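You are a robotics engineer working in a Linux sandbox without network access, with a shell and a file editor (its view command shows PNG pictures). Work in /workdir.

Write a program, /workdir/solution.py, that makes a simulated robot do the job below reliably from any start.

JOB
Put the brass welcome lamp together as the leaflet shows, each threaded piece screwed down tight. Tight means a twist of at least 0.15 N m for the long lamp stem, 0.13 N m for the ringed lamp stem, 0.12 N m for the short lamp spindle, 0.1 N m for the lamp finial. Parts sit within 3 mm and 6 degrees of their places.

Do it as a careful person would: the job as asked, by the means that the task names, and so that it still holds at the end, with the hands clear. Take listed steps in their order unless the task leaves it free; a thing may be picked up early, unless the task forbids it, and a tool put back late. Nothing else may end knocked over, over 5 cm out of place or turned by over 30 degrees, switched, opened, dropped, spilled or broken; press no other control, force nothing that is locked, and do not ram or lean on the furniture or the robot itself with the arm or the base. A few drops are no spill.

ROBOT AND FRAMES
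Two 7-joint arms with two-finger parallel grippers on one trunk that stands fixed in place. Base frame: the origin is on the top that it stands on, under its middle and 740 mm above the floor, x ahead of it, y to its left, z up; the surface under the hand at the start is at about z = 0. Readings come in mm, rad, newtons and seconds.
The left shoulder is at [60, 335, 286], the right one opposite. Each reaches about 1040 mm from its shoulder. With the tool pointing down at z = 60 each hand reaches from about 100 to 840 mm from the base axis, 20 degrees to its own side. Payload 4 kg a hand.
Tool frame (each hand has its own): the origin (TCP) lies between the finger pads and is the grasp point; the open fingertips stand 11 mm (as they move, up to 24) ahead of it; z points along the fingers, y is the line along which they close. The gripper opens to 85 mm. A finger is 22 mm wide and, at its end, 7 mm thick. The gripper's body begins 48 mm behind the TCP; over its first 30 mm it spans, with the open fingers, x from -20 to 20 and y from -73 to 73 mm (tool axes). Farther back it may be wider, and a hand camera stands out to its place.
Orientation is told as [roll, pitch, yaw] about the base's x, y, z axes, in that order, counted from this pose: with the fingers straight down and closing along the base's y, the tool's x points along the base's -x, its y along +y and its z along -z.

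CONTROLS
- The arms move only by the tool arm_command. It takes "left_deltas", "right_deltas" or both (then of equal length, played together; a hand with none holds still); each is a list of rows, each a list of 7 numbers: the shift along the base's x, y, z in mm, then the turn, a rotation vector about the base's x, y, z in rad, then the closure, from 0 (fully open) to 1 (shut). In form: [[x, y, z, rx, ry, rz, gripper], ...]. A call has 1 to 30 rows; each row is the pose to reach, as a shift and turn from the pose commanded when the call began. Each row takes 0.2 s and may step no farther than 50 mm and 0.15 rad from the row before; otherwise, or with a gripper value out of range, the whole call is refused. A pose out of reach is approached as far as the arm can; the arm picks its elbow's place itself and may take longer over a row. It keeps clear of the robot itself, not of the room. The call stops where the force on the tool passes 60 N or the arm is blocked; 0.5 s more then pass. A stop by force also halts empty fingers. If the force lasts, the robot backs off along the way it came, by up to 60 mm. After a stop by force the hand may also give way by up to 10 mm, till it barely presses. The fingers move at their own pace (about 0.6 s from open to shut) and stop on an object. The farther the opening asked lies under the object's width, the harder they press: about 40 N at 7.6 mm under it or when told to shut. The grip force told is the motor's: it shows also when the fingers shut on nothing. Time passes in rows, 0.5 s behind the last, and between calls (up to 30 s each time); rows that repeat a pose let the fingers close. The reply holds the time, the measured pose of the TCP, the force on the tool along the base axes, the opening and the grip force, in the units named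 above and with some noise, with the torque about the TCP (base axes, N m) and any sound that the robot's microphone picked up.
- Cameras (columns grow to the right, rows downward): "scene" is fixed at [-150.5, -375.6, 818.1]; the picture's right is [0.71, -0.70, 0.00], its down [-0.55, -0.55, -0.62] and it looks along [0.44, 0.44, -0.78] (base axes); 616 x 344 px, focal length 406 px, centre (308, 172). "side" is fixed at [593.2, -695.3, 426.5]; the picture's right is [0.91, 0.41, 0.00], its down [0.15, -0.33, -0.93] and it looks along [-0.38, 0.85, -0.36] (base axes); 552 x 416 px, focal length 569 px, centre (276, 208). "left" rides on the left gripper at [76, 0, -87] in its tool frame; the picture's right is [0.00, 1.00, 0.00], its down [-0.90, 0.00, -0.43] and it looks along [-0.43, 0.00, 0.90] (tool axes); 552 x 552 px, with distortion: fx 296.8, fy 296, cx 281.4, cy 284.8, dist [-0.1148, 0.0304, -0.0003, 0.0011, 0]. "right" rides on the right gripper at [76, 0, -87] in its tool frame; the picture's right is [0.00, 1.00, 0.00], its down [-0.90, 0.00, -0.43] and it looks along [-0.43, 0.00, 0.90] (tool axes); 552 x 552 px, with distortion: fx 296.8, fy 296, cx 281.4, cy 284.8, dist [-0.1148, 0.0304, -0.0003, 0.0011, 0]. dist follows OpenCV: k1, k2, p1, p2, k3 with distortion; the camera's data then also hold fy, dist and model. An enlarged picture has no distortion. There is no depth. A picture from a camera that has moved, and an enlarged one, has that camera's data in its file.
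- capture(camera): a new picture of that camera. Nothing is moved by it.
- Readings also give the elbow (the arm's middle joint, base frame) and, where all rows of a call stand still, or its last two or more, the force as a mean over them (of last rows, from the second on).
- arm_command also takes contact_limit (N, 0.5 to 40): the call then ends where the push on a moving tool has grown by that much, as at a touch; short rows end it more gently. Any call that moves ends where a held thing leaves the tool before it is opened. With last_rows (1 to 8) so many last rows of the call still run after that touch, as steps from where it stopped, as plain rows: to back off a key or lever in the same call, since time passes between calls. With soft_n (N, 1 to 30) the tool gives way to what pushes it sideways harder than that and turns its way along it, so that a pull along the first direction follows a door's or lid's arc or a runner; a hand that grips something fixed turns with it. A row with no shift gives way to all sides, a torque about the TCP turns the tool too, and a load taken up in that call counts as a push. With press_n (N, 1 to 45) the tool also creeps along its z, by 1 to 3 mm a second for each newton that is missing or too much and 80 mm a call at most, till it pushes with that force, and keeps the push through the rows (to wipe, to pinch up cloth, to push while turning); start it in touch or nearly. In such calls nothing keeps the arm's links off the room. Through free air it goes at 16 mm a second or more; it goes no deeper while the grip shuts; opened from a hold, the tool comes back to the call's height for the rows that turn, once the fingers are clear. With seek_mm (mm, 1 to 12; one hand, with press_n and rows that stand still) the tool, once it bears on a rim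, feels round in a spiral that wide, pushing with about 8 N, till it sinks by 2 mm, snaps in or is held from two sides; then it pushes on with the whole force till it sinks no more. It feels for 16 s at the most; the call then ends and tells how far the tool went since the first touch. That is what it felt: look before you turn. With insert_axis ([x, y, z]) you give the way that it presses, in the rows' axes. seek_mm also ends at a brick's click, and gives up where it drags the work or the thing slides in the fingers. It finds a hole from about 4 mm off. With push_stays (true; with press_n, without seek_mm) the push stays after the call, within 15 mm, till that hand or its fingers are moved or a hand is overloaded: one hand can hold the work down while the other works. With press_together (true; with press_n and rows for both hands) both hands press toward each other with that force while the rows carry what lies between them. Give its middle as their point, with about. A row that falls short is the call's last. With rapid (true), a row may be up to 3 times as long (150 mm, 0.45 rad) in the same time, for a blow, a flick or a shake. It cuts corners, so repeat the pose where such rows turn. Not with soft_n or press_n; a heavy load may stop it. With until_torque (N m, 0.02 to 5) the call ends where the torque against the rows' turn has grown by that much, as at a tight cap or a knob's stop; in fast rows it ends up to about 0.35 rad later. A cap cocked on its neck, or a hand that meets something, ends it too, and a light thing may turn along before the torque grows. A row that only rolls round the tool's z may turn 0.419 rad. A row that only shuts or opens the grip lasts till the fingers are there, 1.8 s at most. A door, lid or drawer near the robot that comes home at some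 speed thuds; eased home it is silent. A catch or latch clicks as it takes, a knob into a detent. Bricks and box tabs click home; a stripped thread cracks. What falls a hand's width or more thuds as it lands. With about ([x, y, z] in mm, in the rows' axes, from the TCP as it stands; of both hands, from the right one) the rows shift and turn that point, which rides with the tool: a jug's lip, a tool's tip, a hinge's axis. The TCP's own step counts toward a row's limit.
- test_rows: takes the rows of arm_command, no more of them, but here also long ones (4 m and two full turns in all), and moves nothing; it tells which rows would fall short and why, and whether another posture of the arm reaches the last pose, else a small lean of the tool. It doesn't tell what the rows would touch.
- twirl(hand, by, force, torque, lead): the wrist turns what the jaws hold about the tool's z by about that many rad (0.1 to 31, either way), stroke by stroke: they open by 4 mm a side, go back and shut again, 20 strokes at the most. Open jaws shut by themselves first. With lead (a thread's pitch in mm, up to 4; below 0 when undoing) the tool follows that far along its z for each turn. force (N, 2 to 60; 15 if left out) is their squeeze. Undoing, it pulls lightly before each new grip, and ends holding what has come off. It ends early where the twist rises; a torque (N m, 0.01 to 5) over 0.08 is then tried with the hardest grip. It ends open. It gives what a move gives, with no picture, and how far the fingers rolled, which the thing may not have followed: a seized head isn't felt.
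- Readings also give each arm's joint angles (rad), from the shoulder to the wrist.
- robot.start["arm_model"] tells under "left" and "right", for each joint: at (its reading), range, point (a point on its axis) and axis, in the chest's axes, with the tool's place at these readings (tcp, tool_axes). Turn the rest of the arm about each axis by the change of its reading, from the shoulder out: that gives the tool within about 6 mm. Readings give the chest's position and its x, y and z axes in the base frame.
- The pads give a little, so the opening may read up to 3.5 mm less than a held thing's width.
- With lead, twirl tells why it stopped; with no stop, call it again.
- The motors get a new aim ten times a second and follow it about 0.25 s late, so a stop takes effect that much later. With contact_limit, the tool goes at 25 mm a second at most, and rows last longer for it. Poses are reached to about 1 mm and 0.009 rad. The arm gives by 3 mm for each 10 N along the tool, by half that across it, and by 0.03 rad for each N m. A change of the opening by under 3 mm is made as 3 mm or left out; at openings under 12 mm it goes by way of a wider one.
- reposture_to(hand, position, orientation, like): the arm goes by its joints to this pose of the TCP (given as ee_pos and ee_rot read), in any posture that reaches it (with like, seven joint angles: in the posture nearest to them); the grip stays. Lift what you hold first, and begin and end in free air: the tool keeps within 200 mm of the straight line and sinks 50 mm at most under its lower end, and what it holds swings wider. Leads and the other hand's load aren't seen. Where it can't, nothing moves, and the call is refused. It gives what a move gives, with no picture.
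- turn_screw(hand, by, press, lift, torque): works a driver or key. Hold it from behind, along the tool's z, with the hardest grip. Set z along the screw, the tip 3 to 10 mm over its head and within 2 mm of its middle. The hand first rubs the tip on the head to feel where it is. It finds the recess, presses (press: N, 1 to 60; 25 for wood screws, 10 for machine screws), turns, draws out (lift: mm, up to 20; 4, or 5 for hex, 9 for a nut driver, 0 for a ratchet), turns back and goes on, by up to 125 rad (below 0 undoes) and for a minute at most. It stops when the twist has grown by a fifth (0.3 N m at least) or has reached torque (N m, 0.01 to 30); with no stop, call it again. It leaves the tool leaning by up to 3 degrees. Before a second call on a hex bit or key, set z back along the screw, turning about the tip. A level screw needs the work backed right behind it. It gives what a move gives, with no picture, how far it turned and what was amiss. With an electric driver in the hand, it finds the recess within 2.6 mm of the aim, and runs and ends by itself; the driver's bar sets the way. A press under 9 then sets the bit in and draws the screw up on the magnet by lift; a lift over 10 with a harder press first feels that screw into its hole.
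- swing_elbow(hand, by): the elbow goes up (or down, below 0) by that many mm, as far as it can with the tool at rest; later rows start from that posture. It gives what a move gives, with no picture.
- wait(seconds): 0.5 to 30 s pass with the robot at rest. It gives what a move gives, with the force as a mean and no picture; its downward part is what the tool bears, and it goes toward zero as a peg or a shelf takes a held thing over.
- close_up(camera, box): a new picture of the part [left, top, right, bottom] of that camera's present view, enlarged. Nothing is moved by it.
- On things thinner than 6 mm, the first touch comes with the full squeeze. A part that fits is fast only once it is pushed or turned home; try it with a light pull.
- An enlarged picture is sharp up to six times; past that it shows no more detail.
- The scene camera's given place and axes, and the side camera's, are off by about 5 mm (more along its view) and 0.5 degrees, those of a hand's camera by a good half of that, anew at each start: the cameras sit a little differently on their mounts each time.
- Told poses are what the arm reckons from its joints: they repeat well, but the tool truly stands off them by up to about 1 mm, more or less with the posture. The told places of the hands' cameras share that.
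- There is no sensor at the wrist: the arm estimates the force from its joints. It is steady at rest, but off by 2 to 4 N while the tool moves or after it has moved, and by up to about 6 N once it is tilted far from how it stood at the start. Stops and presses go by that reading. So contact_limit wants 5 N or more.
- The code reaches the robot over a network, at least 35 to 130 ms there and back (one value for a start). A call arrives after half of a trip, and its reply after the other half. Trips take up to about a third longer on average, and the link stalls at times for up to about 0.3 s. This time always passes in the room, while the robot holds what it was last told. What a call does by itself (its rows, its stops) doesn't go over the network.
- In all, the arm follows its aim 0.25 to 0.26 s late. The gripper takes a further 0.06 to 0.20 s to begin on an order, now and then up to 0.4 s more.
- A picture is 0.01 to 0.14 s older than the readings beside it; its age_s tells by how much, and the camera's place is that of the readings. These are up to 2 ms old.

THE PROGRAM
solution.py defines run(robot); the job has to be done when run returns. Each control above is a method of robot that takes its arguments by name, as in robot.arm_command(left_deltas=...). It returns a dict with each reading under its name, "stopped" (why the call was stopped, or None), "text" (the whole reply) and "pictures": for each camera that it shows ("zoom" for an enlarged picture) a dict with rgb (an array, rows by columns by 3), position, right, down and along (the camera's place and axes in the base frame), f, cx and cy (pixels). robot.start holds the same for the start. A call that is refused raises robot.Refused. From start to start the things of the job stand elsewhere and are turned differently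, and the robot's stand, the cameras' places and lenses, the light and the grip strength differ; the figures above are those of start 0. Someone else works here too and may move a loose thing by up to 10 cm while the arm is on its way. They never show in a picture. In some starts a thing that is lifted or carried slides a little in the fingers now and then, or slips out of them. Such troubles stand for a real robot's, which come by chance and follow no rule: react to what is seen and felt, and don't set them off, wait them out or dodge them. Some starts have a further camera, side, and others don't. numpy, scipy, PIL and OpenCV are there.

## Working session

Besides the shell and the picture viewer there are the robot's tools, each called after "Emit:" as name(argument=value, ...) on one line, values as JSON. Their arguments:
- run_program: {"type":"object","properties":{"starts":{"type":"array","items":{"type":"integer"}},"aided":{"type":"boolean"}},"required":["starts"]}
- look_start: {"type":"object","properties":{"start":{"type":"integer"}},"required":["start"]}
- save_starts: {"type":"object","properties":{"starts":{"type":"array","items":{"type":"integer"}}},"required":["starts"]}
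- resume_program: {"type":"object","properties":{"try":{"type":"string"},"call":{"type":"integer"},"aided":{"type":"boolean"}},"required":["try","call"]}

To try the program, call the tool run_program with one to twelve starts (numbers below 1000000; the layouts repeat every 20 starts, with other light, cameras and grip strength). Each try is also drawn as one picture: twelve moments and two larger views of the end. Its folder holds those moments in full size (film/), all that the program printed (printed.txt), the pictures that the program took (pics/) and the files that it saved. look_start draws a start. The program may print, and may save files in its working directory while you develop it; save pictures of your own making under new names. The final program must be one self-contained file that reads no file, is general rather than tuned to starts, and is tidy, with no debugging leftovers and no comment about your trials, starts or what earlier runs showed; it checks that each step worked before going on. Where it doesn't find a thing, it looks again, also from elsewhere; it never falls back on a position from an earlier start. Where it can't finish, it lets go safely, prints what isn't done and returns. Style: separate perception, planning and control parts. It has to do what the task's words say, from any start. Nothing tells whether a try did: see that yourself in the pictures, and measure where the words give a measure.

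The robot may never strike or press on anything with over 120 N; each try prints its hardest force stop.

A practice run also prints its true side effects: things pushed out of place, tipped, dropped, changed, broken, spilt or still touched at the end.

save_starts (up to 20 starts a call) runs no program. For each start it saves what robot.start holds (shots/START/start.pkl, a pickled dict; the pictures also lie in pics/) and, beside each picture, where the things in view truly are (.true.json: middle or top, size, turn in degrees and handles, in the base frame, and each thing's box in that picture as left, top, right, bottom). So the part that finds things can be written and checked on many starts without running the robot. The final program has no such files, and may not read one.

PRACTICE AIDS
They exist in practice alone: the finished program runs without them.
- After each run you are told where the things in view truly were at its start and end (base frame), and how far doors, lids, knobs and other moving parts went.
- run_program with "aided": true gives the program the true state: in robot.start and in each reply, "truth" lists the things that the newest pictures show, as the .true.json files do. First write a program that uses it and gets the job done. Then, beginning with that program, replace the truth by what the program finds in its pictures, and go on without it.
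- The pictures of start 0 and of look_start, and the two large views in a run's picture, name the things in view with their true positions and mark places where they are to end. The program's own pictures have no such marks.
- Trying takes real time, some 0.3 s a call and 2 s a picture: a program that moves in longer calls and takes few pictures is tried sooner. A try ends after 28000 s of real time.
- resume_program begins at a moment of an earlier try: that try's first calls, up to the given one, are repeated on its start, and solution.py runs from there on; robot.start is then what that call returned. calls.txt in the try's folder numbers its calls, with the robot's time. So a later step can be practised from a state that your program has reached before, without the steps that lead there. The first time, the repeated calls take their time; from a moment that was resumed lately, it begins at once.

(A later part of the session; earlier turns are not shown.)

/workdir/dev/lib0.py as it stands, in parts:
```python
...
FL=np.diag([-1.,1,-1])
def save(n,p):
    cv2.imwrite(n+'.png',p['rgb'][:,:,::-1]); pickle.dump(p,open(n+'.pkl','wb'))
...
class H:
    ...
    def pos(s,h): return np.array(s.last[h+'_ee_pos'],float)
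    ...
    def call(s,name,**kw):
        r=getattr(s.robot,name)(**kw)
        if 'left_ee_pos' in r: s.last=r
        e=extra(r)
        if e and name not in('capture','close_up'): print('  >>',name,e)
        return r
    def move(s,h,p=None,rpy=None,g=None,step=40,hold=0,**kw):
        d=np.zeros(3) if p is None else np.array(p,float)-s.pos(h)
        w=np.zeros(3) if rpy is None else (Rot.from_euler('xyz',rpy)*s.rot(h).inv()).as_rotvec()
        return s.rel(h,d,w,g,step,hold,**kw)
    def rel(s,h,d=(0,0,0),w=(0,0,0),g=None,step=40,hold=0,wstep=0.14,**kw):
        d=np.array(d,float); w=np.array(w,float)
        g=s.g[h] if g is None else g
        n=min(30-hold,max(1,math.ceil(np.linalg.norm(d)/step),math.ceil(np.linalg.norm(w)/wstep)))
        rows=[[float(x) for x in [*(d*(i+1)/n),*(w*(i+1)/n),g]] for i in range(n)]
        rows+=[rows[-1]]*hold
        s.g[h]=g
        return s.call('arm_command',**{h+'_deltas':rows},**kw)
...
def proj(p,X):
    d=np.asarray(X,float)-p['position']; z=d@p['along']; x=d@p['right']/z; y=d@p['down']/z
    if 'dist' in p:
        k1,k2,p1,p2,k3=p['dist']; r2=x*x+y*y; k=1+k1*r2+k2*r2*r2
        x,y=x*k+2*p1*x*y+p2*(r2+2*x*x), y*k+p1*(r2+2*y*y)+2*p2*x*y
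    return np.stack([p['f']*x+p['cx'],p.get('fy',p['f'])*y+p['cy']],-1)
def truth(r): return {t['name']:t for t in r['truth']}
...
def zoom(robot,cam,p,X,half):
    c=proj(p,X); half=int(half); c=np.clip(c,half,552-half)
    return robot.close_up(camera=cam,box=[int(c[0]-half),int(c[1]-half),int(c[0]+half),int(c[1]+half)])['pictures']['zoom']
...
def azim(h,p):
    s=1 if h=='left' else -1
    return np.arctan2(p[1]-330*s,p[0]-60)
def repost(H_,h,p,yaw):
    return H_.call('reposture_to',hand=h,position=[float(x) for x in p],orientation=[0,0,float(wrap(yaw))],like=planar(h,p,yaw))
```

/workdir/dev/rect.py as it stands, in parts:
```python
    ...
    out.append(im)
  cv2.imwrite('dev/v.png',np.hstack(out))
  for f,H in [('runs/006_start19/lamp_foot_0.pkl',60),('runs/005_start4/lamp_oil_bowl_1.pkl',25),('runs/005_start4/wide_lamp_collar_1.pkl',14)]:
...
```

```bash
cd /workdir; sed -e 's/"stopped in row.*//' runs/009_start3/printed.txt | cut -c1-230
```

```text
lamp drip dish 23.4 [158.7, 152.8, 28.9] [-0.002, 0.004, -2.346] F [-2.7, -0.4, 1.9] T [-0.06, -0.27, 0.1] w 28.7 44.3
  >> arm_command [
down 32.9 [269.0, -47.9, 63.8] [-0.005, 0.003, -2.342] F [0.6, -1.9, 3.2] T [0.23, -0.01, 0.07] w 28.7 43.9
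  bottom at 35.3 seat 35
[('lamp foot', [269.0, -48.0, 30.0], 47.0, 0), ('lamp drip dish', [269.0, -48.0, 43.0], 134.0, 0)]
long lamp stem 43.9 [438.8, -209.4, 42.8] [0.0, 0.0, -2.342] F [-2.8, 1.1, 0.6] T [-0.25, -0.32, -0.02] w 29.6 43.5
  >> arm_command [
down 52.2 [269.0, -47.8, 98.2] [0.002, 0.0, -2.342] F [-1.1, 0.5, -1.6] T [-0.04, -0.22, 0.11] w 29.6 44.5
  bottom at 56.2 seat 51
  >> twirl ['fingers rolled: 6.999', 'strokes: 4']
    None 85.9 [268.9, -48.4, 96.6] [0.01, -0.007, -3.062] [1.134, 0.443, 0.271, 2.119, -0.195, 0.616, -0.648] [141.9, -168.0, 665.0]
  >> twirl ['fingers rolled: 6.999', 'strokes: 4']
    None 119.0 [268.9, -47.7, 94.7] [0.028, 0.0, 2.501] [1.194, 0.461, 0.349, 2.105, -0.253, 0.644, -1.309] [135.1, -156.0, 661.9]
  >> twirl ['fingers rolled: 4.747', 'strokes: 4', 'stopped: the twist at the wrist rose to the torque asked for']
    the twist at the wrist rose to the torque asked for 148.0 [268.1, -48.1, 94.1] [0.025, 0.026, 1.604] [1.36, 0.497, 0.585, 2.107, -0.426, 0.691, -2.025] [109.0, -132.0, 654.2]
  >> twirl ['fingers rolled: 0.0', 'strokes: 2', 'stopped: the twist at the wrist rose to the torque asked for']
    the twist at the wrist rose to the torque asked for 159.5 [267.1, -47.6, 94.1] [0.008, 0.021, 1.565] [1.382, 0.492, 0.597, 2.121, -0.431, 0.672, -2.066] [104.0, -132.9, 655.0]
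[('lamp foot', [267.0, -49.0, 30.0], 42.0, 0), ('long lamp stem', [267.0, -49.0, 91.0], -45.0, 0)]
wide lamp collar 174.6 [400.0, -84.5, 22.8] [0.009, 0.002, -2.34] F [-0.3, -0.1, 1.4] T [-0.05, -0.06, 0.01] w 48.7 43.5
  >> arm_command [
down 180.4 [267.8, -48.5, 152.6] [0.004, 0.0, -2.344] F [-1.7, -1.4, -1.9] T [0.2, -0.13, 0.0] w 48.7 44.3
  bottom at 130.1 seat 111
[('lamp foot', [267.0, -49.0, 30.0], 42.0, 0), ('wide lamp collar', [268.0, -48.0, 136.0], -32.0, 0)]
ringed lamp stem 189.0 [410.6, 24.6, 40.3] [-0.003, -0.002, -2.342] F [-4.0, 0.3, 2.8] T [0.0, -0.6, 0.02] w 25.2 43.3
  >> arm_command [
down 195.7 [267.0, -48.5, 169.3] [0.003, -0.002, -2.339] F [-1.5, 1.7, 0.7] T [-0.2, -0.19, 0.13] w 25.2 43.8
  bottom at 129.3 seat 123
  >> twirl ['fingers rolled: 6.999', 'strokes: 4']
    None 230.5 [266.9, -48.8, 167.7] [0.01, 0.002, -3.058] [1.213, 0.29, 0.34, 2.035, -0.117, 0.841, -0.724] [108.3, -217.0, 688.0]
  >> twirl ['fingers rolled: 6.999', 'strokes: 4']
    None 265.8 [266.8, -48.5, 166.1] [0.005, 0.009, 2.506] [1.264, 0.297, 0.405, 2.04, -0.143, 0.836, -1.414] [103.0, -212.2, 688.0]
  >> twirl ['fingers rolled: 6.999', 'strokes: 4']
    None 300.1 [266.9, -49.3, 164.7] [0.005, 0.019, 1.796] [1.34, 0.314, 0.504, 2.035, -0.182, 0.853, -2.08] [95.8, -202.0, 684.9]
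  >> twirl ['fingers rolled: 1.257', 'strokes: 3', 'stopped: the twist at the wrist rose to the torque asked for']
    the twist at the wrist rose to the torque asked for 324.0 [267.4, -49.0, 164.2] [0.005, -0.003, -3.018] [1.012, 0.291, 0.099, 2.032, -0.037, 0.826, -0.77] [129.0, -229.9, 689.1]
  >> twirl ['fingers rolled: 0.017', 'strokes: 2', 'stopped: the twist at the wrist rose to the torque asked for']
    the twist at the wrist rose to the torque asked for 335.5 [267.7, -49.0, 164.3] [0.002, -0.004, -3.072] [1.014, 0.291, 0.105, 2.035, -0.042, 0.822, -0.817] [129.0, -229.9, 689.1]
[('lamp foot', [267.0, -49.0, 30.0], 42.0, 0), ('ringed lamp stem', [267.0, -49.0, 162.0], -102.0, 0)]
lamp oil bowl 349.1 [399.0, -360.7, 31.0] [0.002, 0.0, -2.339] F [-1.3, 2.0, 0.4] T [-0.4, -0.24, 0.12] w 22.9 43.9
  >> arm_command [
down 358.0 [266.7, -49.5, 232.7] [0.002, 0.0, -2.337] F [-3.0, 1.0, 3.8] T [-0.23, -0.52, 0.16] w 22.9 43.8
  bottom at 201.7 seat 171
[('lamp foot', [267.0, -49.0, 30.0], 42.0, 0), ('lamp oil bowl', [270.0, -51.0, 213.0], 102.0, 0)]
short lamp spindle 367.2 [495.6, -0.6, 27.4] [0.003, 0.005, -2.342] F [-2.3, 1.6, 2.7] T [-0.33, -0.38, 0.0] w 23.5 44.0
  >> arm_command [
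down 375.3 [270.7, -45.5, 235.2] [-0.004, 0.009, -2.339] F [1.6, 1.4, 1.4] T [0.1, -0.36, 0.03] w 23.2 43.7
  bottom at 208.2 seat 194
  >> twirl ['fingers rolled: 2.618', 'strokes: 2', 'stopped: the grip shut on nothing']
    the grip shut on nothing 395.9 [266.4, -50.0, 232.0] [-0.005, -0.002, -1.815] [0.686, 0.201, -0.288, 1.904, 0.061, 1.051, 0.328] [126.9, -282.8, 699.0]
  >> twirl ['fingers rolled: 0.0', 'strokes: 0', 'stopped: the jaws are shut, and hold nothing']
    the jaws are shut, and hold nothing 397.9 [266.4, -50.0, 231.9] [-0.005, -0.002, -1.815] [0.686, 0.201, -0.288, 1.904, 0.061, 1.051, 0.328] [126.9, -282.8, 699.0]
  >> twirl ['fingers rolled: 0.0', 'strokes: 0', 'stopped: the jaws are shut, and hold nothing']
    the jaws are shut, and hold nothing 400.1 [266.4, -50.0, 232.0] [-0.005, -0.002, -1.815] [0.686, 0.201, -0.288, 1.904, 0.061, 1.051, 0.328] [126.9, -282.8, 699.0]
  >> twirl ['fingers rolled: 0.0', 'strokes: 0', 'stopped: the jaws are shut, and hold nothing']
    the jaws are shut, and hold nothing 402.1 [266.4, -50.0, 232.0] [-0.005, -0.002, -1.815] [0.686, 0.201, -0.288, 1.904, 0.061, 1.051, 0.328] [126.9, -282.8, 699.0]
  >> twirl ['fingers rolled: 0.0', 'strokes: 0', 'stopped: the jaws are shut, and hold nothing']
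    the jaws are shut, and hold nothing 404.2 [266.4, -50.0, 231.9] [-0.005, -0.002, -1.815] [0.686, 0.201, -0.288, 1.904, 0.061, 1.051, 0.328] [126.9, -282.8, 699.0]
  >> twirl ['fingers rolled: 0.0', 'strokes: 0', 'stopped: the jaws are shut, and hold nothing']
    the jaws are shut, and hold nothing 406.3 [266.4, -50.0, 231.9] [-0.005, -0.002, -1.815] [0.686, 0.201, -0.288, 1.904, 0.061, 1.051, 0.328] [126.9, -282.8, 699.0]
  >> twirl ['fingers rolled: 0.0', 'strokes: 0', 'stopped: the jaws are shut, and hold nothing']
    the jaws are shut, and hold nothing 408.4 [266.4, -50.0, 232.0] [-0.005, -0.002, -1.815] [0.686, 0.201, -0.288, 1.904, 0.061, 1.051, 0.328] [126.9, -282.8, 699.0]
  >> twirl ['fingers rolled: 0.0', 'strokes: 0', 'stopped: the jaws are shut, and hold nothing']
    the jaws are shut, and hold nothing 410.5 [266.4, -50.0, 232.0] [-0.005, -0.002, -1.815] [0.686, 0.201, -0.288, 1.904, 0.061, 1.051, 0.328] [126.9, -282.8, 699.0]
  >> twirl ['fingers rolled: 0.0', 'strokes: 0', 'stopped: the jaws are shut, and hold nothing']
    the jaws are shut, and hold nothing 412.6 [266.4, -50.0, 232.0] [-0.005, -0.002, -1.815] [0.686, 0.201, -0.288, 1.904, 0.061, 1.051, 0.328] [126.9, -282.8, 699.0]
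[('lamp foot', [267.0, -49.0, 30.0], 42.0, 0), ('short lamp spindle', [257.0, -86.0, 193.0], -61.0, 74)]
small lamp collar 423.6 [456.3, 106.8, 23.3] [-0.001, -0.003, -2.342] F [-1.7, -0.6, 0.0] T [0.1, -0.29, 0.03] w 34.8 44.0
down 434.2 [267.5, -49.4, 243.2] [-0.002, 0.0, -2.342] F [-1.5, 2.3, 2.0] T [-0.23, -0.24, 0.17] w 34.8 43.4
  bottom at 218.7 seat 223
[('lamp foot', [267.0, -49.0, 30.0], 42.0, 0), ('small lamp collar', [268.0, -49.0, 224.0], -59.0, 0)]
lamp finial 444.2 [471.8, -69.1, 27.4] [0.0, 0.003, -2.342] F [-1.0, 1.3, 2.0] T [-0.31, -0.27, -0.02] w 22.9 43.8
down 453.6 [267.1, -48.6, 257.0] [-0.003, -0.001, -2.335] F [-0.1, -0.2, 1.2] T [0.02, -0.19, 0.07] w 22.9 43.4
  bottom at 230.0 seat 234
  >> twirl ['heard: thud', 'fingers rolled: 5.76', 'strokes: 3', 'stopped: the grip shut on nothing']
    the grip shut on nothing 487.2 [268.3, -49.2, 255.1] [-0.005, -0.007, -1.817] [0.62, 0.185, -0.361, 1.845, 0.068, 1.133, 0.319] [124.9, -290.9, 700.1]
  >> twirl ['fingers rolled: 0.0', 'strokes: 0', 'stopped: the jaws are shut, and hold nothing']
    the jaws are shut, and hold nothing 489.3 [268.3, -49.2, 255.1] [-0.005, -0.007, -1.817] [0.62, 0.185, -0.361, 1.845, 0.068, 1.133, 0.319] [124.9, -290.9, 700.1]
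  >> twirl ['fingers rolled: 0.0', 'strokes: 0', 'stopped: the jaws are shut, and hold nothing']
    the jaws are shut, and hold nothing 491.4 [268.3, -49.2, 255.1] [-0.005, -0.007, -1.817] [0.62, 0.185, -0.361, 1.845, 0.068, 1.133, 0.319] [124.9, -290.9, 700.1]
  >> twirl ['fingers rolled: 0.0', 'strokes: 0', 'stopped: the jaws are shut, and hold nothing']
    the jaws are shut, and hold nothing 493.5 [268.3, -49.2, 255.1] [-0.005, -0.007, -1.817] [0.62, 0.185, -0.361, 1.845, 0.068, 1.133, 0.319] [124.9, -290.9, 700.1]
  >> twirl ['fingers rolled: 0.0', 'strokes: 0', 'stopped: the jaws are shut, and hold nothing']
    the jaws are shut, and hold nothing 495.6 [268.3, -49.2, 255.1] [-0.005, -0.007, -1.817] [0.62, 0.185, -0.361, 1.845, 0.068, 1.133, 0.319] [124.9, -290.9, 700.1]
  >> twirl ['fingers rolled: 0.0', 'strokes: 0', 'stopped: the jaws are shut, and hold nothing']
    the jaws are shut, and hold nothing 497.9 [268.3, -49.2, 255.1] [-0.005, -0.007, -1.817] [0.62, 0.185, -0.361, 1.845, 0.068, 1.133, 0.319] [124.9, -290.9, 700.1]
  >> twirl ['fingers rolled: 0.0', 'strokes: 0', 'stopped: the jaws are shut, and hold nothing']
    the jaws are shut, and hold nothing 499.9 [268.3, -49.2, 255.1] [-0.005, -0.007, -1.817] [0.62, 0.185, -0.361, 1.845, 0.068, 1.133, 0.319] [124.9, -290.9, 700.1]
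  >> twirl ['fingers rolled: 0.0', 'strokes: 0', 'stopped: the jaws are shut, and hold nothing']
    the jaws are shut, and hold nothing 502.0 [268.3, -49.2, 255.1] [-0.005, -0.007, -1.817] [0.62, 0.185, -0.361, 1.845, 0.068, 1.133, 0.319] [124.9, -290.9, 700.1]
  >> twirl ['fingers rolled: 0.0', 'strokes: 0', 'stopped: the jaws are shut, and hold nothing']
    the jaws are shut, and hold nothing 504.1 [268.3, -49.2, 255.1] [-0.005, -0.007, -1.817] [0.62, 0.185, -0.361, 1.845, 0.068, 1.133, 0.319] [124.9, -290.9, 700.1]
[('lamp foot', [267.0, -49.0, 30.0], 42.0, 0), ('lamp finial', [57.0, -179.0, 12.0], -94.0, 88)]
```

```bash
cd /workdir
cat dev/lib0.py > solution.py; cat >> solution.py <<'E'
def run(robot):
    h=H(robot); hand='right'
    repost(h,'left',[320,390,400],np.pi)
    repost(h,'right',[300,-50,200],np.pi+0.8)
    p0=h.pos(hand); c=np.zeros(3)
    for d in [(0,0,0)]*2+[(0.25,0,0)]*8+[(-0.25,0,0)]*8+[(0,0.25,0)]*6+[(0,0,-2)]*6:
        h.rel(hand,d); c+=d; print(c,(h.pos(hand)-p0-c).round(1),h.last['right_ee_rot'],h.last['right_joint angles'])
    for k in range(3):
        h.call('wait',seconds=1); print((h.pos(hand)-p0-c).round(1))
    p=robot.start['pictures']['side']; v=p['along']; az=np.arctan2(v[1],v[0])
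    for k,(yaw,g) in enumerate(((az+np.pi/2,0.5),(az+np.pi,0.5),(az+np.pi,0.2))):
        P=np.array([300,-50,90.])
        repost(h,'right',[300,-50,200],yaw); h.move(hand,P,g=g); 
        z=h.call('capture',camera='side')['pictures']['side']; z['tcp']=h.pos(hand); z['yaw']=yaw; save(f'hand{k}',z)
        h.move(hand,[300,-50,200])
E
```

```text
(no output)
```

Emit:
run_program(starts=[1,9])

```text
start 1: the program ran to its end; ended at 61 s after 47 calls; force stops 0; side effects: none; picture: runs/010_start1/film.png
truly, at the start (base frame, mm): lamp foot middle [259.0, 183.0, 30.0], turned 30.0 degrees; lamp drip dish middle [226.0, 362.0, 8.0], turned -52.0 degrees; wide lamp collar middle [336.0, -13.0, 6.0], turned 101.0 degrees; lamp oil bowl middle [282.0, -186.0, 12.0], turned -59.0 degrees; small lamp collar middle [393.0, 185.0, 6.0], turned 62.0 degrees; long lamp stem middle [430.0, -156.0, 40.0], turned -144.0 degrees; ringed lamp stem middle [377.0, 256.0, 40.0], turned 31.0 degrees; short lamp spindle middle [417.0, 13.0, 25.0], turned -106.0 degrees; lamp finial middle [471.0, 281.0, 24.0], turned 34.0 degrees; lamp leaflet middle [647.0, 47.0, 133.0], turned -86.0 degrees; bell push module middle [360.0, -290.0, 17.0], turned -90.0 degrees; switch module middle [270.0, -290.0, 17.0], turned -90.0 degrees
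truly, at the end (base frame, mm): lamp foot middle [259.0, 183.0, 30.0], turned 30.0 degrees; lamp drip dish middle [226.0, 362.0, 8.0], turned -52.0 degrees; wide lamp collar middle [336.0, -13.0, 6.0], turned 101.0 degrees; lamp oil bowl middle [282.0, -186.0, 12.0], turned -59.0 degrees; small lamp collar middle [393.0, 185.0, 6.0], turned 62.0 degrees; long lamp stem middle [430.0, -156.0, 40.0], turned -144.0 degrees; ringed lamp stem middle [377.0, 256.0, 40.0], turned 31.0 degrees; short lamp spindle middle [417.0, 13.0, 25.0], turned -106.0 degrees; lamp finial middle [471.0, 281.0, 24.0], turned 34.0 degrees; switch module middle [270.0, -290.0, 17.0], turned -90.0 degrees; bell push module middle [360.0, -290.0, 17.0], turned -90.0 degrees; switch module middle [270.0, -360.0, 17.0], turned -90.0 degrees; pilot light module middle [360.0, -360.0, 16.0], turned -90.0 degrees; lamp leaflet middle [647.0, 47.0, 133.0], turned -86.0 degrees; cover frame middle [455.0, -360.0, 4.0], turned -90.0 degrees; switch module middle [270.0, -430.0, 17.0], turned -90.0 degrees
.1] [0.0, 0.0, -2.342] [0.843, 0.272, -0.019, 1.915, 0.007, 0.953, -0.065]
[1.5 0.  0. ] [ 0.  -0.2 -0.2] [0.0, 0.0, -2.342] [0.84, 0.272, -0.017, 1.916, 0.005, 0.953, -0.061]
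[1.75 0.   0.  ] [-0.4 -0.1 -0.1] [0.0, 0.0, -2.342] [0.841, 0.272, -0.019, 1.916, 0.005, 0.953, -0.063]
[2. 0. 0.] [-0.6 -0.1 -0.2] [0.0, 0.0, -2.342] [0.841, 0.272, -0.019, 1.916, 0.005, 0.953, -0.063]
[1.75 0.   0.  ] [-0.4 -0.1 -0.1] [0.0, 0.0, -2.342] [0.841, 0.272, -0.019, 1.916, 0.005, 0.953, -0.063]
[1.5 0.  0. ] [-0.1 -0.1 -0.1] [0.0, 0.0, -2.342] [0.841, 0.272, -0.019, 1.916, 0.005, 0.953, -0.063]
[1.25 0.   0.  ] [ 0.1 -0.1 -0.1] [0.0, 0.0, -2.342] [0.841, 0.272, -0.019, 1.916, 0.005, 0.953, -0.063]
[1. 0. 0.] [ 0.4 -0.1 -0.1] [0.0, 0.0, -2.342] [0.841, 0.272, -0.019, 1.916, 0.005, 0.953, -0.063]
[0.75 0.   0.  ] [ 0.6 -0.1 -0.1] [0.0, 0.0, -2.342] [0.841, 0.272, -0.019, 1.916, 0.005, 0.953, -0.063]
[0.5 0.  0. ] [ 0.3  0.7 -0.2] [0.0, 0.0, -2.342] [0.843, 0.272, -0.019, 1.915, 0.007, 0.953, -0.065]
[0.25 0.   0.  ] [ 0.6  0.6 -0.3] [0.0, 0.0, -2.342] [0.843, 0.272, -0.019, 1.915, 0.007, 0.953, -0.065]
[0. 0. 0.] [ 0.1  0.1 -0.2] [0.0, 0.0, -2.342] [0.843, 0.271, -0.019, 1.918, 0.007, 0.953, -0.066]
[0.   0.25 0.  ] [ 0.1 -0.2 -0.3] [0.0, 0.0, -2.342] [0.843, 0.271, -0.019, 1.918, 0.007, 0.953, -0.066]
[0.  0.5 0. ] [ 0.1 -0.5 -0.3] [0.0, 0.0, -2.342] [0.843, 0.271, -0.019, 1.918, 0.007, 0.953, -0.066]
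[0.   0.75 0.  ] [ 0.1 -0.8 -0.2] [0.0, 0.0, -2.342] [0.843, 0.271, -0.019, 1.918, 0.007, 0.953, -0.066]
[0. 1. 0.] [ 0.2  0.  -0.5] [0.0, 0.0, -2.341] [0.845, 0.274, -0.019, 1.915, 0.007, 0.953, -0.066]
[0.   1.25 0.  ] [ 0.4 -0.6 -0.2] [0.0, 0.0, -2.342] [0.843, 0.272, -0.019, 1.916, 0.007, 0.953, -0.066]
[0.  1.5 0. ] [ 0.4 -0.9 -0.2] [0.0, 0.0, -2.342] [0.843, 0.272, -0.019, 1.916, 0.007, 0.953, -0.066]
[ 0.   1.5 -2. ] [0.1 0.  0.5] [0.0, 0.0, -2.341] [0.845, 0.276, -0.021, 1.916, 0.007, 0.949, -0.068]
[ 0.   1.5 -4. ] [0.3 0.  0.2] [0.0, 0.0, -2.342] [0.845, 0.279, -0.021, 1.92, 0.007, 0.942, -0.068]
[ 0.   1.5 -6. ] [ 0.5 -0.1 -0.1] [0.0, 0.0, -2.342] [0.845, 0.283, -0.021, 1.923, 0.007, 0.935, -0.068]
[ 0.   1.5 -8. ] [ 0.4 -0.4  0. ] [0.0, 0.0, -2.342] [0.843, 0.284, -0.021, 1.929, 0.007, 0.929, -0.068]
[  0.    1.5 -10. ] [ 0.2 -0.5 -0.1] [0.0, 0.0, -2.342] [0.843, 0.288, -0.021, 1.932, 0.007, 0.922, -0.068]
[  0.    1.5 -12. ] [ 0.4 -0.2 -0.2] [0.0, 0.0, -2.342] [0.843, 0.291, -0.021, 1.936, 0.007, 0.915, -0.068]
[ 0.4 -0.2  0. ]
[ 0.4 -0.2  0. ]
[ 0.4 -0.2 -0.1]

start 9: the program ran to its end; ended at 61 s after 47 calls; force stops 0; side effects: none; picture: runs/010_start9/film.png
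truly, at the start (base frame, mm): lamp foot middle [322.0, 63.0, 30.0], turned -159.0 degrees; lamp drip dish middle [260.0, 358.0, 8.0], turned 53.0 degrees; wide lamp collar middle [255.0, -111.0, 6.0], turned -98.0 degrees; lamp oil bowl middle [422.0, -104.0, 12.0], turned 23.0 degrees; small lamp collar middle [469.0, 225.0, 6.0], turned -128.0 degrees; long lamp stem middle [511.0, 20.0, 40.0], turned -3.0 degrees; ringed lamp stem middle [378.0, 244.0, 40.0], turned 19.0 degrees; short lamp spindle middle [457.0, 368.0, 25.0], turned 177.0 degrees; lamp finial middle [454.0, 23.0, 24.0], turned -103.0 degrees; lamp leaflet middle [657.0, -14.0, 133.0], turned -88.0 degrees; bell push module middle [360.0, -340.0, 17.0], turned -90.0 degrees; switch module middle [270.0, -340.0, 17.0], turned -90.0 degrees; cover frame middle [455.0, -410.0, 4.0], turned -90.0 degrees; pilot light module middle [360.0, -410.0, 16.0], turned -90.0 degrees
truly, at the end (base frame, mm): lamp foot middle [262.0, 97.0, 30.0], turned -160.0 degrees; lamp drip dish middle [260.0, 358.0, 8.0], turned 53.0 degrees; wide lamp collar middle [255.0, -111.0, 6.0], turned -98.0 degrees; lamp oil bowl middle [422.0, -104.0, 12.0], turned 23.0 degrees; small lamp collar middle [469.0, 225.0, 6.0], turned -128.0 degrees; long lamp stem middle [511.0, 20.0, 40.0], turned -3.0 degrees; ringed lamp stem middle [378.0, 244.0, 40.0], turned 19.0 degrees; short lamp spindle middle [457.0, 368.0, 25.0], turned 177.0 degrees; lamp finial middle [454.0, 23.0, 24.0], turned -103.0 degrees; switch module middle [270.0, -340.0, 17.0], turned -90.0 degrees; lamp leaflet middle [657.0, -14.0, 133.0], turned -88.0 degrees; switch module middle [270.0, -410.0, 17.0], turned -90.0 degrees; pilot light module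 middle [360.0, -410.0, 16.0], turned -90.0 degrees; cover frame middle [455.0, -410.0, 4.0], turned -90.0 degrees
] [0.002, -0.002, -2.337] [0.822, 0.274, -0.045, 1.913, 0.017, 0.956, -0.072]
[1.75 0.   0.  ] [-1.   1.  -0.2] [0.002, -0.002, -2.337] [0.822, 0.274, -0.045, 1.913, 0.017, 0.956, -0.072]
[2. 0. 0.] [-0.4  0.2  0. ] [0.002, -0.002, -2.337] [0.82, 0.274, -0.044, 1.913, 0.016, 0.956, -0.068]
[1.75 0.   0.  ] [-0.2  0.3  0.1] [0.002, -0.002, -2.337] [0.82, 0.274, -0.045, 1.913, 0.016, 0.956, -0.068]
[1.5 0.  0. ] [-0.8  1.  -0.2] [0.002, -0.002, -2.337] [0.822, 0.274, -0.045, 1.913, 0.017, 0.956, -0.072]
[1.25 0.   0.  ] [-0.5  1.  -0.2] [0.002, -0.002, -2.337] [0.822, 0.274, -0.045, 1.913, 0.017, 0.956, -0.072]
[1. 0. 0.] [-0.3  1.  -0.2] [0.002, -0.002, -2.337] [0.822, 0.274, -0.045, 1.913, 0.017, 0.956, -0.072]
[0.75 0.   0.  ] [-0.1  1.  -0.2] [0.002, -0.002, -2.337] [0.822, 0.274, -0.045, 1.913, 0.017, 0.956, -0.072]
[0.5 0.  0. ] [ 0.2  1.  -0.2] [0.002, -0.002, -2.337] [0.822, 0.274, -0.045, 1.913, 0.017, 0.956, -0.072]
[0.25 0.   0.  ] [ 0.5  1.  -0.2] [0.002, -0.002, -2.337] [0.822, 0.274, -0.045, 1.913, 0.017, 0.956, -0.072]
[0. 0. 0.] [ 0.1  0.  -0.1] [0.002, -0.002, -2.337] [0.822, 0.272, -0.045, 1.916, 0.017, 0.956, -0.072]
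[0.   0.25 0.  ] [-0.9  0.9  0. ] [0.002, -0.002, -2.337] [0.824, 0.272, -0.047, 1.915, 0.017, 0.956, -0.075]
[0.  0.5 0. ] [-0.9  0.6 -0.1] [0.002, -0.002, -2.337] [0.824, 0.272, -0.045, 1.915, 0.017, 0.956, -0.075]
[0.   0.75 0.  ] [ 0.1  0.9 -0.3] [0.002, -0.002, -2.337] [0.824, 0.274, -0.045, 1.913, 0.017, 0.956, -0.075]
[0. 1. 0.] [ 0.1  0.7 -0.2] [0.002, -0.002, -2.337] [0.824, 0.274, -0.045, 1.913, 0.017, 0.956, -0.075]
[0.   1.25 0.  ] [ 0.1  0.4 -0.2] [0.002, -0.002, -2.337] [0.824, 0.274, -0.045, 1.913, 0.017, 0.956, -0.075]
[0.  1.5 0. ] [ 0.1  0.2 -0.2] [0.002, -0.002, -2.337] [0.824, 0.274, -0.045, 1.913, 0.017, 0.956, -0.075]
[ 0.   1.5 -2. ] [0.1 0.1 0.3] [0.002, -0.002, -2.337] [0.824, 0.278, -0.045, 1.915, 0.017, 0.953, -0.075]
[ 0.   1.5 -4. ] [ 0.4  0.4 -0.4] [0.002, -0.002, -2.337] [0.824, 0.283, -0.047, 1.918, 0.017, 0.944, -0.075]
[ 0.   1.5 -6. ] [ 0.3  0.5 -0.4] [0.002, -0.002, -2.337] [0.824, 0.284, -0.047, 1.922, 0.017, 0.937, -0.075]
[ 0.   1.5 -8. ] [ 0.2  0.4 -0.7] [0.002, -0.002, -2.337] [0.824, 0.288, -0.047, 1.925, 0.017, 0.93, -0.075]
[  0.    1.5 -10. ] [ 0.1  0.4 -0.1] [0.002, -0.002, -2.337] [0.824, 0.29, -0.047, 1.929, 0.019, 0.925, -0.075]
[  0.    1.5 -12. ] [0.1 0.4 0. ] [0.002, -0.002, -2.337] [0.824, 0.293, -0.047, 1.932, 0.019, 0.918, -0.077]
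[0.2 0.5 0.1]
[0.1 0.5 0.1]
[0.2 0.5 0.1]
```

```bash
cd /workdir; ls runs; cut -c1-150 runs/01*_start9/printed.txt
```

```text
002_start4
003_start4
004_start4
005_start4
006_start19
007_start3
008_start3
009_start3
010_start1
010_start9
[0. 0. 0.] [ 0.   0.1 -0.1] [0.002, -0.002, -2.337] [0.822, 0.272, -0.045, 1.915, 0.016, 0.956, -0.072]
[0. 0. 0.] [ 0.   0.1 -0.1] [0.002, -0.002, -2.337] [0.822, 0.272, -0.045, 1.915, 0.016, 0.956, -0.072]
[0.25 0.   0.  ] [-0.2  0.1 -0.1] [0.002, -0.002, -2.337] [0.822, 0.272, -0.045, 1.915, 0.016, 0.956, -0.072]
[0.5 0.  0. ] [-0.5  0.1 -0.1] [0.002, -0.002, -2.337] [0.822, 0.272, -0.045, 1.915, 0.016, 0.956, -0.072]
[0.75 0.   0.  ] [ 0.   1.  -0.3] [0.002, -0.002, -2.337] [0.822, 0.274, -0.045, 1.913, 0.017, 0.956, -0.072]
[1. 0. 0.] [-0.2  1.  -0.2] [0.002, -0.002, -2.337] [0.822, 0.274, -0.045, 1.913, 0.017, 0.956, -0.072]
[1.25 0.   0.  ] [-0.5  1.  -0.2] [0.002, -0.002, -2.337] [0.822, 0.274, -0.045, 1.913, 0.017, 0.956, -0.072]
[1.5 0.  0. ] [-0.8  1.  -0.2] [0.002, -0.002, -2.337] [0.822, 0.274, -0.045, 1.913, 0.017, 0.956, -0.072]
[1.75 0.   0.  ] [-1.   1.  -0.2] [0.002, -0.002, -2.337] [0.822, 0.274, -0.045, 1.913, 0.017, 0.956, -0.072]
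[2. 0. 0.] [-0.4  0.2  0. ] [0.002, -0.002, -2.337] [0.82, 0.274, -0.044, 1.913, 0.016, 0.956, -0.068]
[1.75 0.   0.  ] [-0.2  0.3  0.1] [0.002, -0.002, -2.337] [0.82, 0.274, -0.045, 1.913, 0.016, 0.956, -0.068]
[1.5 0.  0. ] [-0.8  1.  -0.2] [0.002, -0.002, -2.337] [0.822, 0.274, -0.045, 1.913, 0.017, 0.956, -0.072]
[1.25 0.   0.  ] [-0.5  1.  -0.2] [0.002, -0.002, -2.337] [0.822, 0.274, -0.045, 1.913, 0.017, 0.956, -0.072]
[1. 0. 0.] [-0.3  1.  -0.2] [0.002, -0.002, -2.337] [0.822, 0.274, -0.045, 1.913, 0.017, 0.956, -0.072]
[0.75 0.   0.  ] [-0.1  1.  -0.2] [0.002, -0.002, -2.337] [0.822, 0.274, -0.045, 1.913, 0.017, 0.956, -0.072]
[0.5 0.  0. ] [ 0.2  1.  -0.2] [0.002, -0.002, -2.337] [0.822, 0.274, -0.045, 1.913, 0.017, 0.956, -0.072]
[0.25 0.   0.  ] [ 0.5  1.  -0.2] [0.002, -0.002, -2.337] [0.822, 0.274, -0.045, 1.913, 0.017, 0.956, -0.072]
[0. 0. 0.] [ 0.1  0.  -0.1] [0.002, -0.002, -2.337] [0.822, 0.272, -0.045, 1.916, 0.017, 0.956, -0.072]
[0.   0.25 0.  ] [-0.9  0.9  0. ] [0.002, -0.002, -2.337] [0.824, 0.272, -0.047, 1.915, 0.017, 0.956, -0.075]
[0.  0.5 0. ] [-0.9  0.6 -0.1] [0.002, -0.002, -2.337] [0.824, 0.272, -0.045, 1.915, 0.017, 0.956, -0.075]
[0.   0.75 0.  ] [ 0.1  0.9 -0.3] [0.002, -0.002, -2.337] [0.824, 0.274, -0.045, 1.913, 0.017, 0.956, -0.075]
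[0. 1. 0.] [ 0.1  0.7 -0.2] [0.002, -0.002, -2.337] [0.824, 0.274, -0.045, 1.913, 0.017, 0.956, -0.075]
[0.   1.25 0.  ] [ 0.1  0.4 -0.2] [0.002, -0.002, -2.337] [0.824, 0.274, -0.045, 1.913, 0.017, 0.956, -0.075]
[0.  1.5 0. ] [ 0.1  0.2 -0.2] [0.002, -0.002, -2.337] [0.824, 0.274, -0.045, 1.913, 0.017, 0.956, -0.075]
[ 0.   1.5 -2. ] [0.1 0.1 0.3] [0.002, -0.002, -2.337] [0.824, 0.278, -0.045, 1.915, 0.017, 0.953, -0.075]
[ 0.   1.5 -4. ] [ 0.4  0.4 -0.4] [0.002, -0.002, -2.337] [0.824, 0.283, -0.047, 1.918, 0.017, 0.944, -0.075]
[ 0.   1.5 -6. ] [ 0.3  0.5 -0.4] [0.002, -0.002, -2.337] [0.824, 0.284, -0.047, 1.922, 0.017, 0.937, -0.075]
[ 0.   1.5 -8. ] [ 0.2  0.4 -0.7] [0.002, -0.002, -2.337] [0.824, 0.288, -0.047, 1.925, 0.017, 0.93, -0.075]
[  0.    1.5 -10. ] [ 0.1  0.4 -0.1] [0.002, -0.002, -2.337] [0.824, 0.29, -0.047, 1.929, 0.019, 0.925, -0.075]
[  0.    1.5 -12. ] [0.1 0.4 0. ] [0.002, -0.002, -2.337] [0.824, 0.293, -0.047, 1.932, 0.019, 0.918, -0.077]
[0.2 0.5 0.1]
[0.1 0.5 0.1]
[0.2 0.5 0.1]
```

```bash
cd /workdir
cat > dev/t.py <<'E'
import sys; sys.path.insert(0,'dev')
from lib0 import *
out=[]
for k in range(3):
    p=pickle.load(open(f'runs/010_start9/hand{k}.pkl','rb'))
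    R=Rot.from_euler('z',p['yaw']).as_matrix()@FL
    u=R[:,0] if k==0 else R[:,1]
    S=2; a=np.arange(-150,150,1/S); z=np.arange(330,-40,-1/S)
    X=p['tcp']+a[None,:,None]*u+z[:,None,None]*np.array([0,0,1.])
    q=proj(p,X).astype(np.float32)
    im=cv2.remap(p['rgb'][:,:,::-1].copy(),q[...,0],q[...,1],cv2.INTER_CUBIC)
    im=(255*(im/255.)**0.6).astype(np.uint8)
    for zz in range(0,331,50):
        i=np.argmin(abs(z-zz)); cv2.line(im,(0,i),(600,i),(0,255,255),1); cv2.putText(im,str(zz),(2,i-2),0,.4,(0,255,255))
    for aa in range(-100,101,50):
        i=np.argmin(abs(a-aa)); cv2.line(im,(i,0),(i,800),(0,255,255),1); cv2.putText(im,str(aa),(i,730),0,.4,(0,255,255))
    out.append(im); print(p['position']-p['tcp'])
cv2.imwrite('dev/v.png',np.hstack(out))
E
python3 dev/t.py
```

```text
[-193.9 -654.4  290.2]
[-193.3 -654.5  290.7]
[-193.8 -654.3  291.2]
```

View /workdir/dev/v.png

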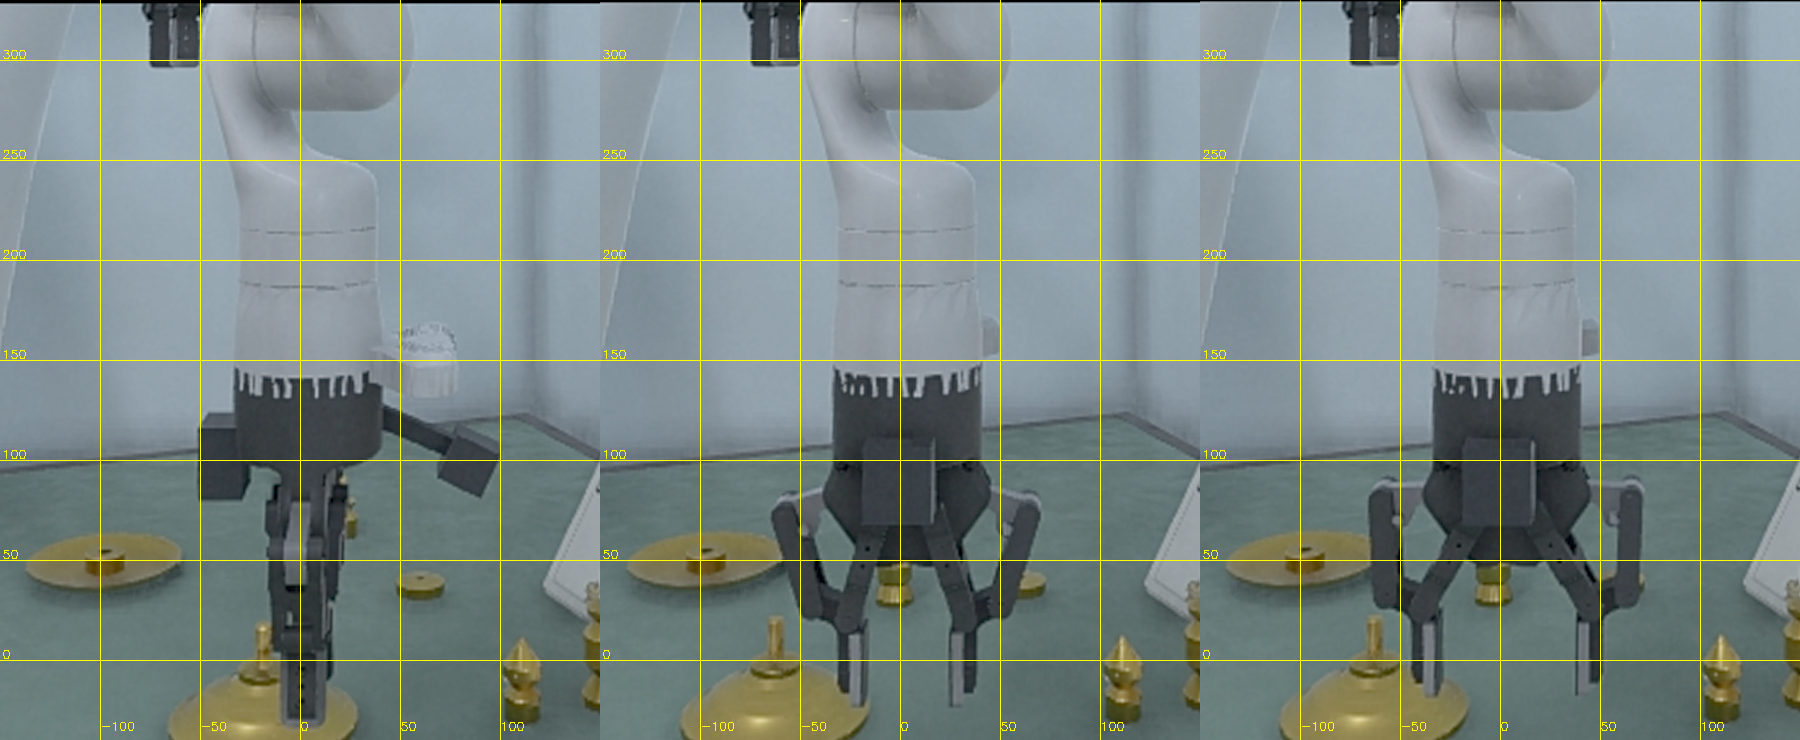

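```bash
cd /workdir
cat dev/lib0.py > solution.py; cat >> solution.py <<'E'
def run(robot):
    h=H(robot); T=truth(robot.start); data=[]
    def keep(p,hand,tag):
        p=dict(p); p['tcp']=h.pos(hand); p['rot']=h.last[hand+'_ee_rot']; p['hand']=hand; p['tag']=tag; data.append(p); return p
    for hand,s in(('left',1),('right',-1)):
        h.move(hand,[h.pos(hand)[0]-30,h.pos(hand)[1],380])
    for hand,s in(('left',1),('right',-1)):
        repost(h,hand,[320,s*370,400],np.pi)
    for hand,s in(('left',1),('right',-1)):
        for P in ([430,230*s,340],[250,170*s,340]):
            h.move(hand,P,[0,0,np.pi])
            r=h.call('capture',camera=hand); p=keep(r['pictures'][hand],hand,'wide'); T.update(truth(r)); p['truth']=r['truth']
            for n,t in T.items():
                if 'lamp' not in n or 'leaf' in n: continue
                c=np.array(t['centre']); q=proj(p,c)
                if 30<q[0]<520 and 30<q[1]<310 and s*c[1]>-60:
                    keep(zoom(robot,hand,p,c,max(46,0.62*max(t['size'])*297/np.linalg.norm(c-p['position']))),hand,n)
        h.move(hand,[320,s*370,400])
    pickle.dump((data,T),open('data.pkl','wb'))
    if abs(robot.start['right_ee_pos'][0]-514.5)<0.3:
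        hand='right'; repost(h,hand,[300,-100,200],np.pi+0.7)
        for z in (28,260):
          print('z',z)
          for x in range(480,30,-30):
            row=''
            for y in range(270,-460,-30):
                if x>300 and -400<y<200: row+=' '; continue
                a=azim(hand,[x,y]); d=np.array([x,y,z])-h.pos(hand)
                if np.hypot(x-60,y+330)<150: row+=' '; continue
                w=float(a-0.7)
                r=robot.test_rows(right_deltas=[[float(d[0]),float(d[1]),max(0,float(d[2])),0,0,w,0],[*map(float,d),0,0,w,0]])
                t=r['text']
                row+='.' if 'fall short' not in t else 'B' if 'body' in t else 'J' if 'joint' in t else 'O' if 'other arm' in t else 'R'
                if row[-1]=='R': last=t
            print(x,row)
        print(last)
E
```

```text
(no output)
```

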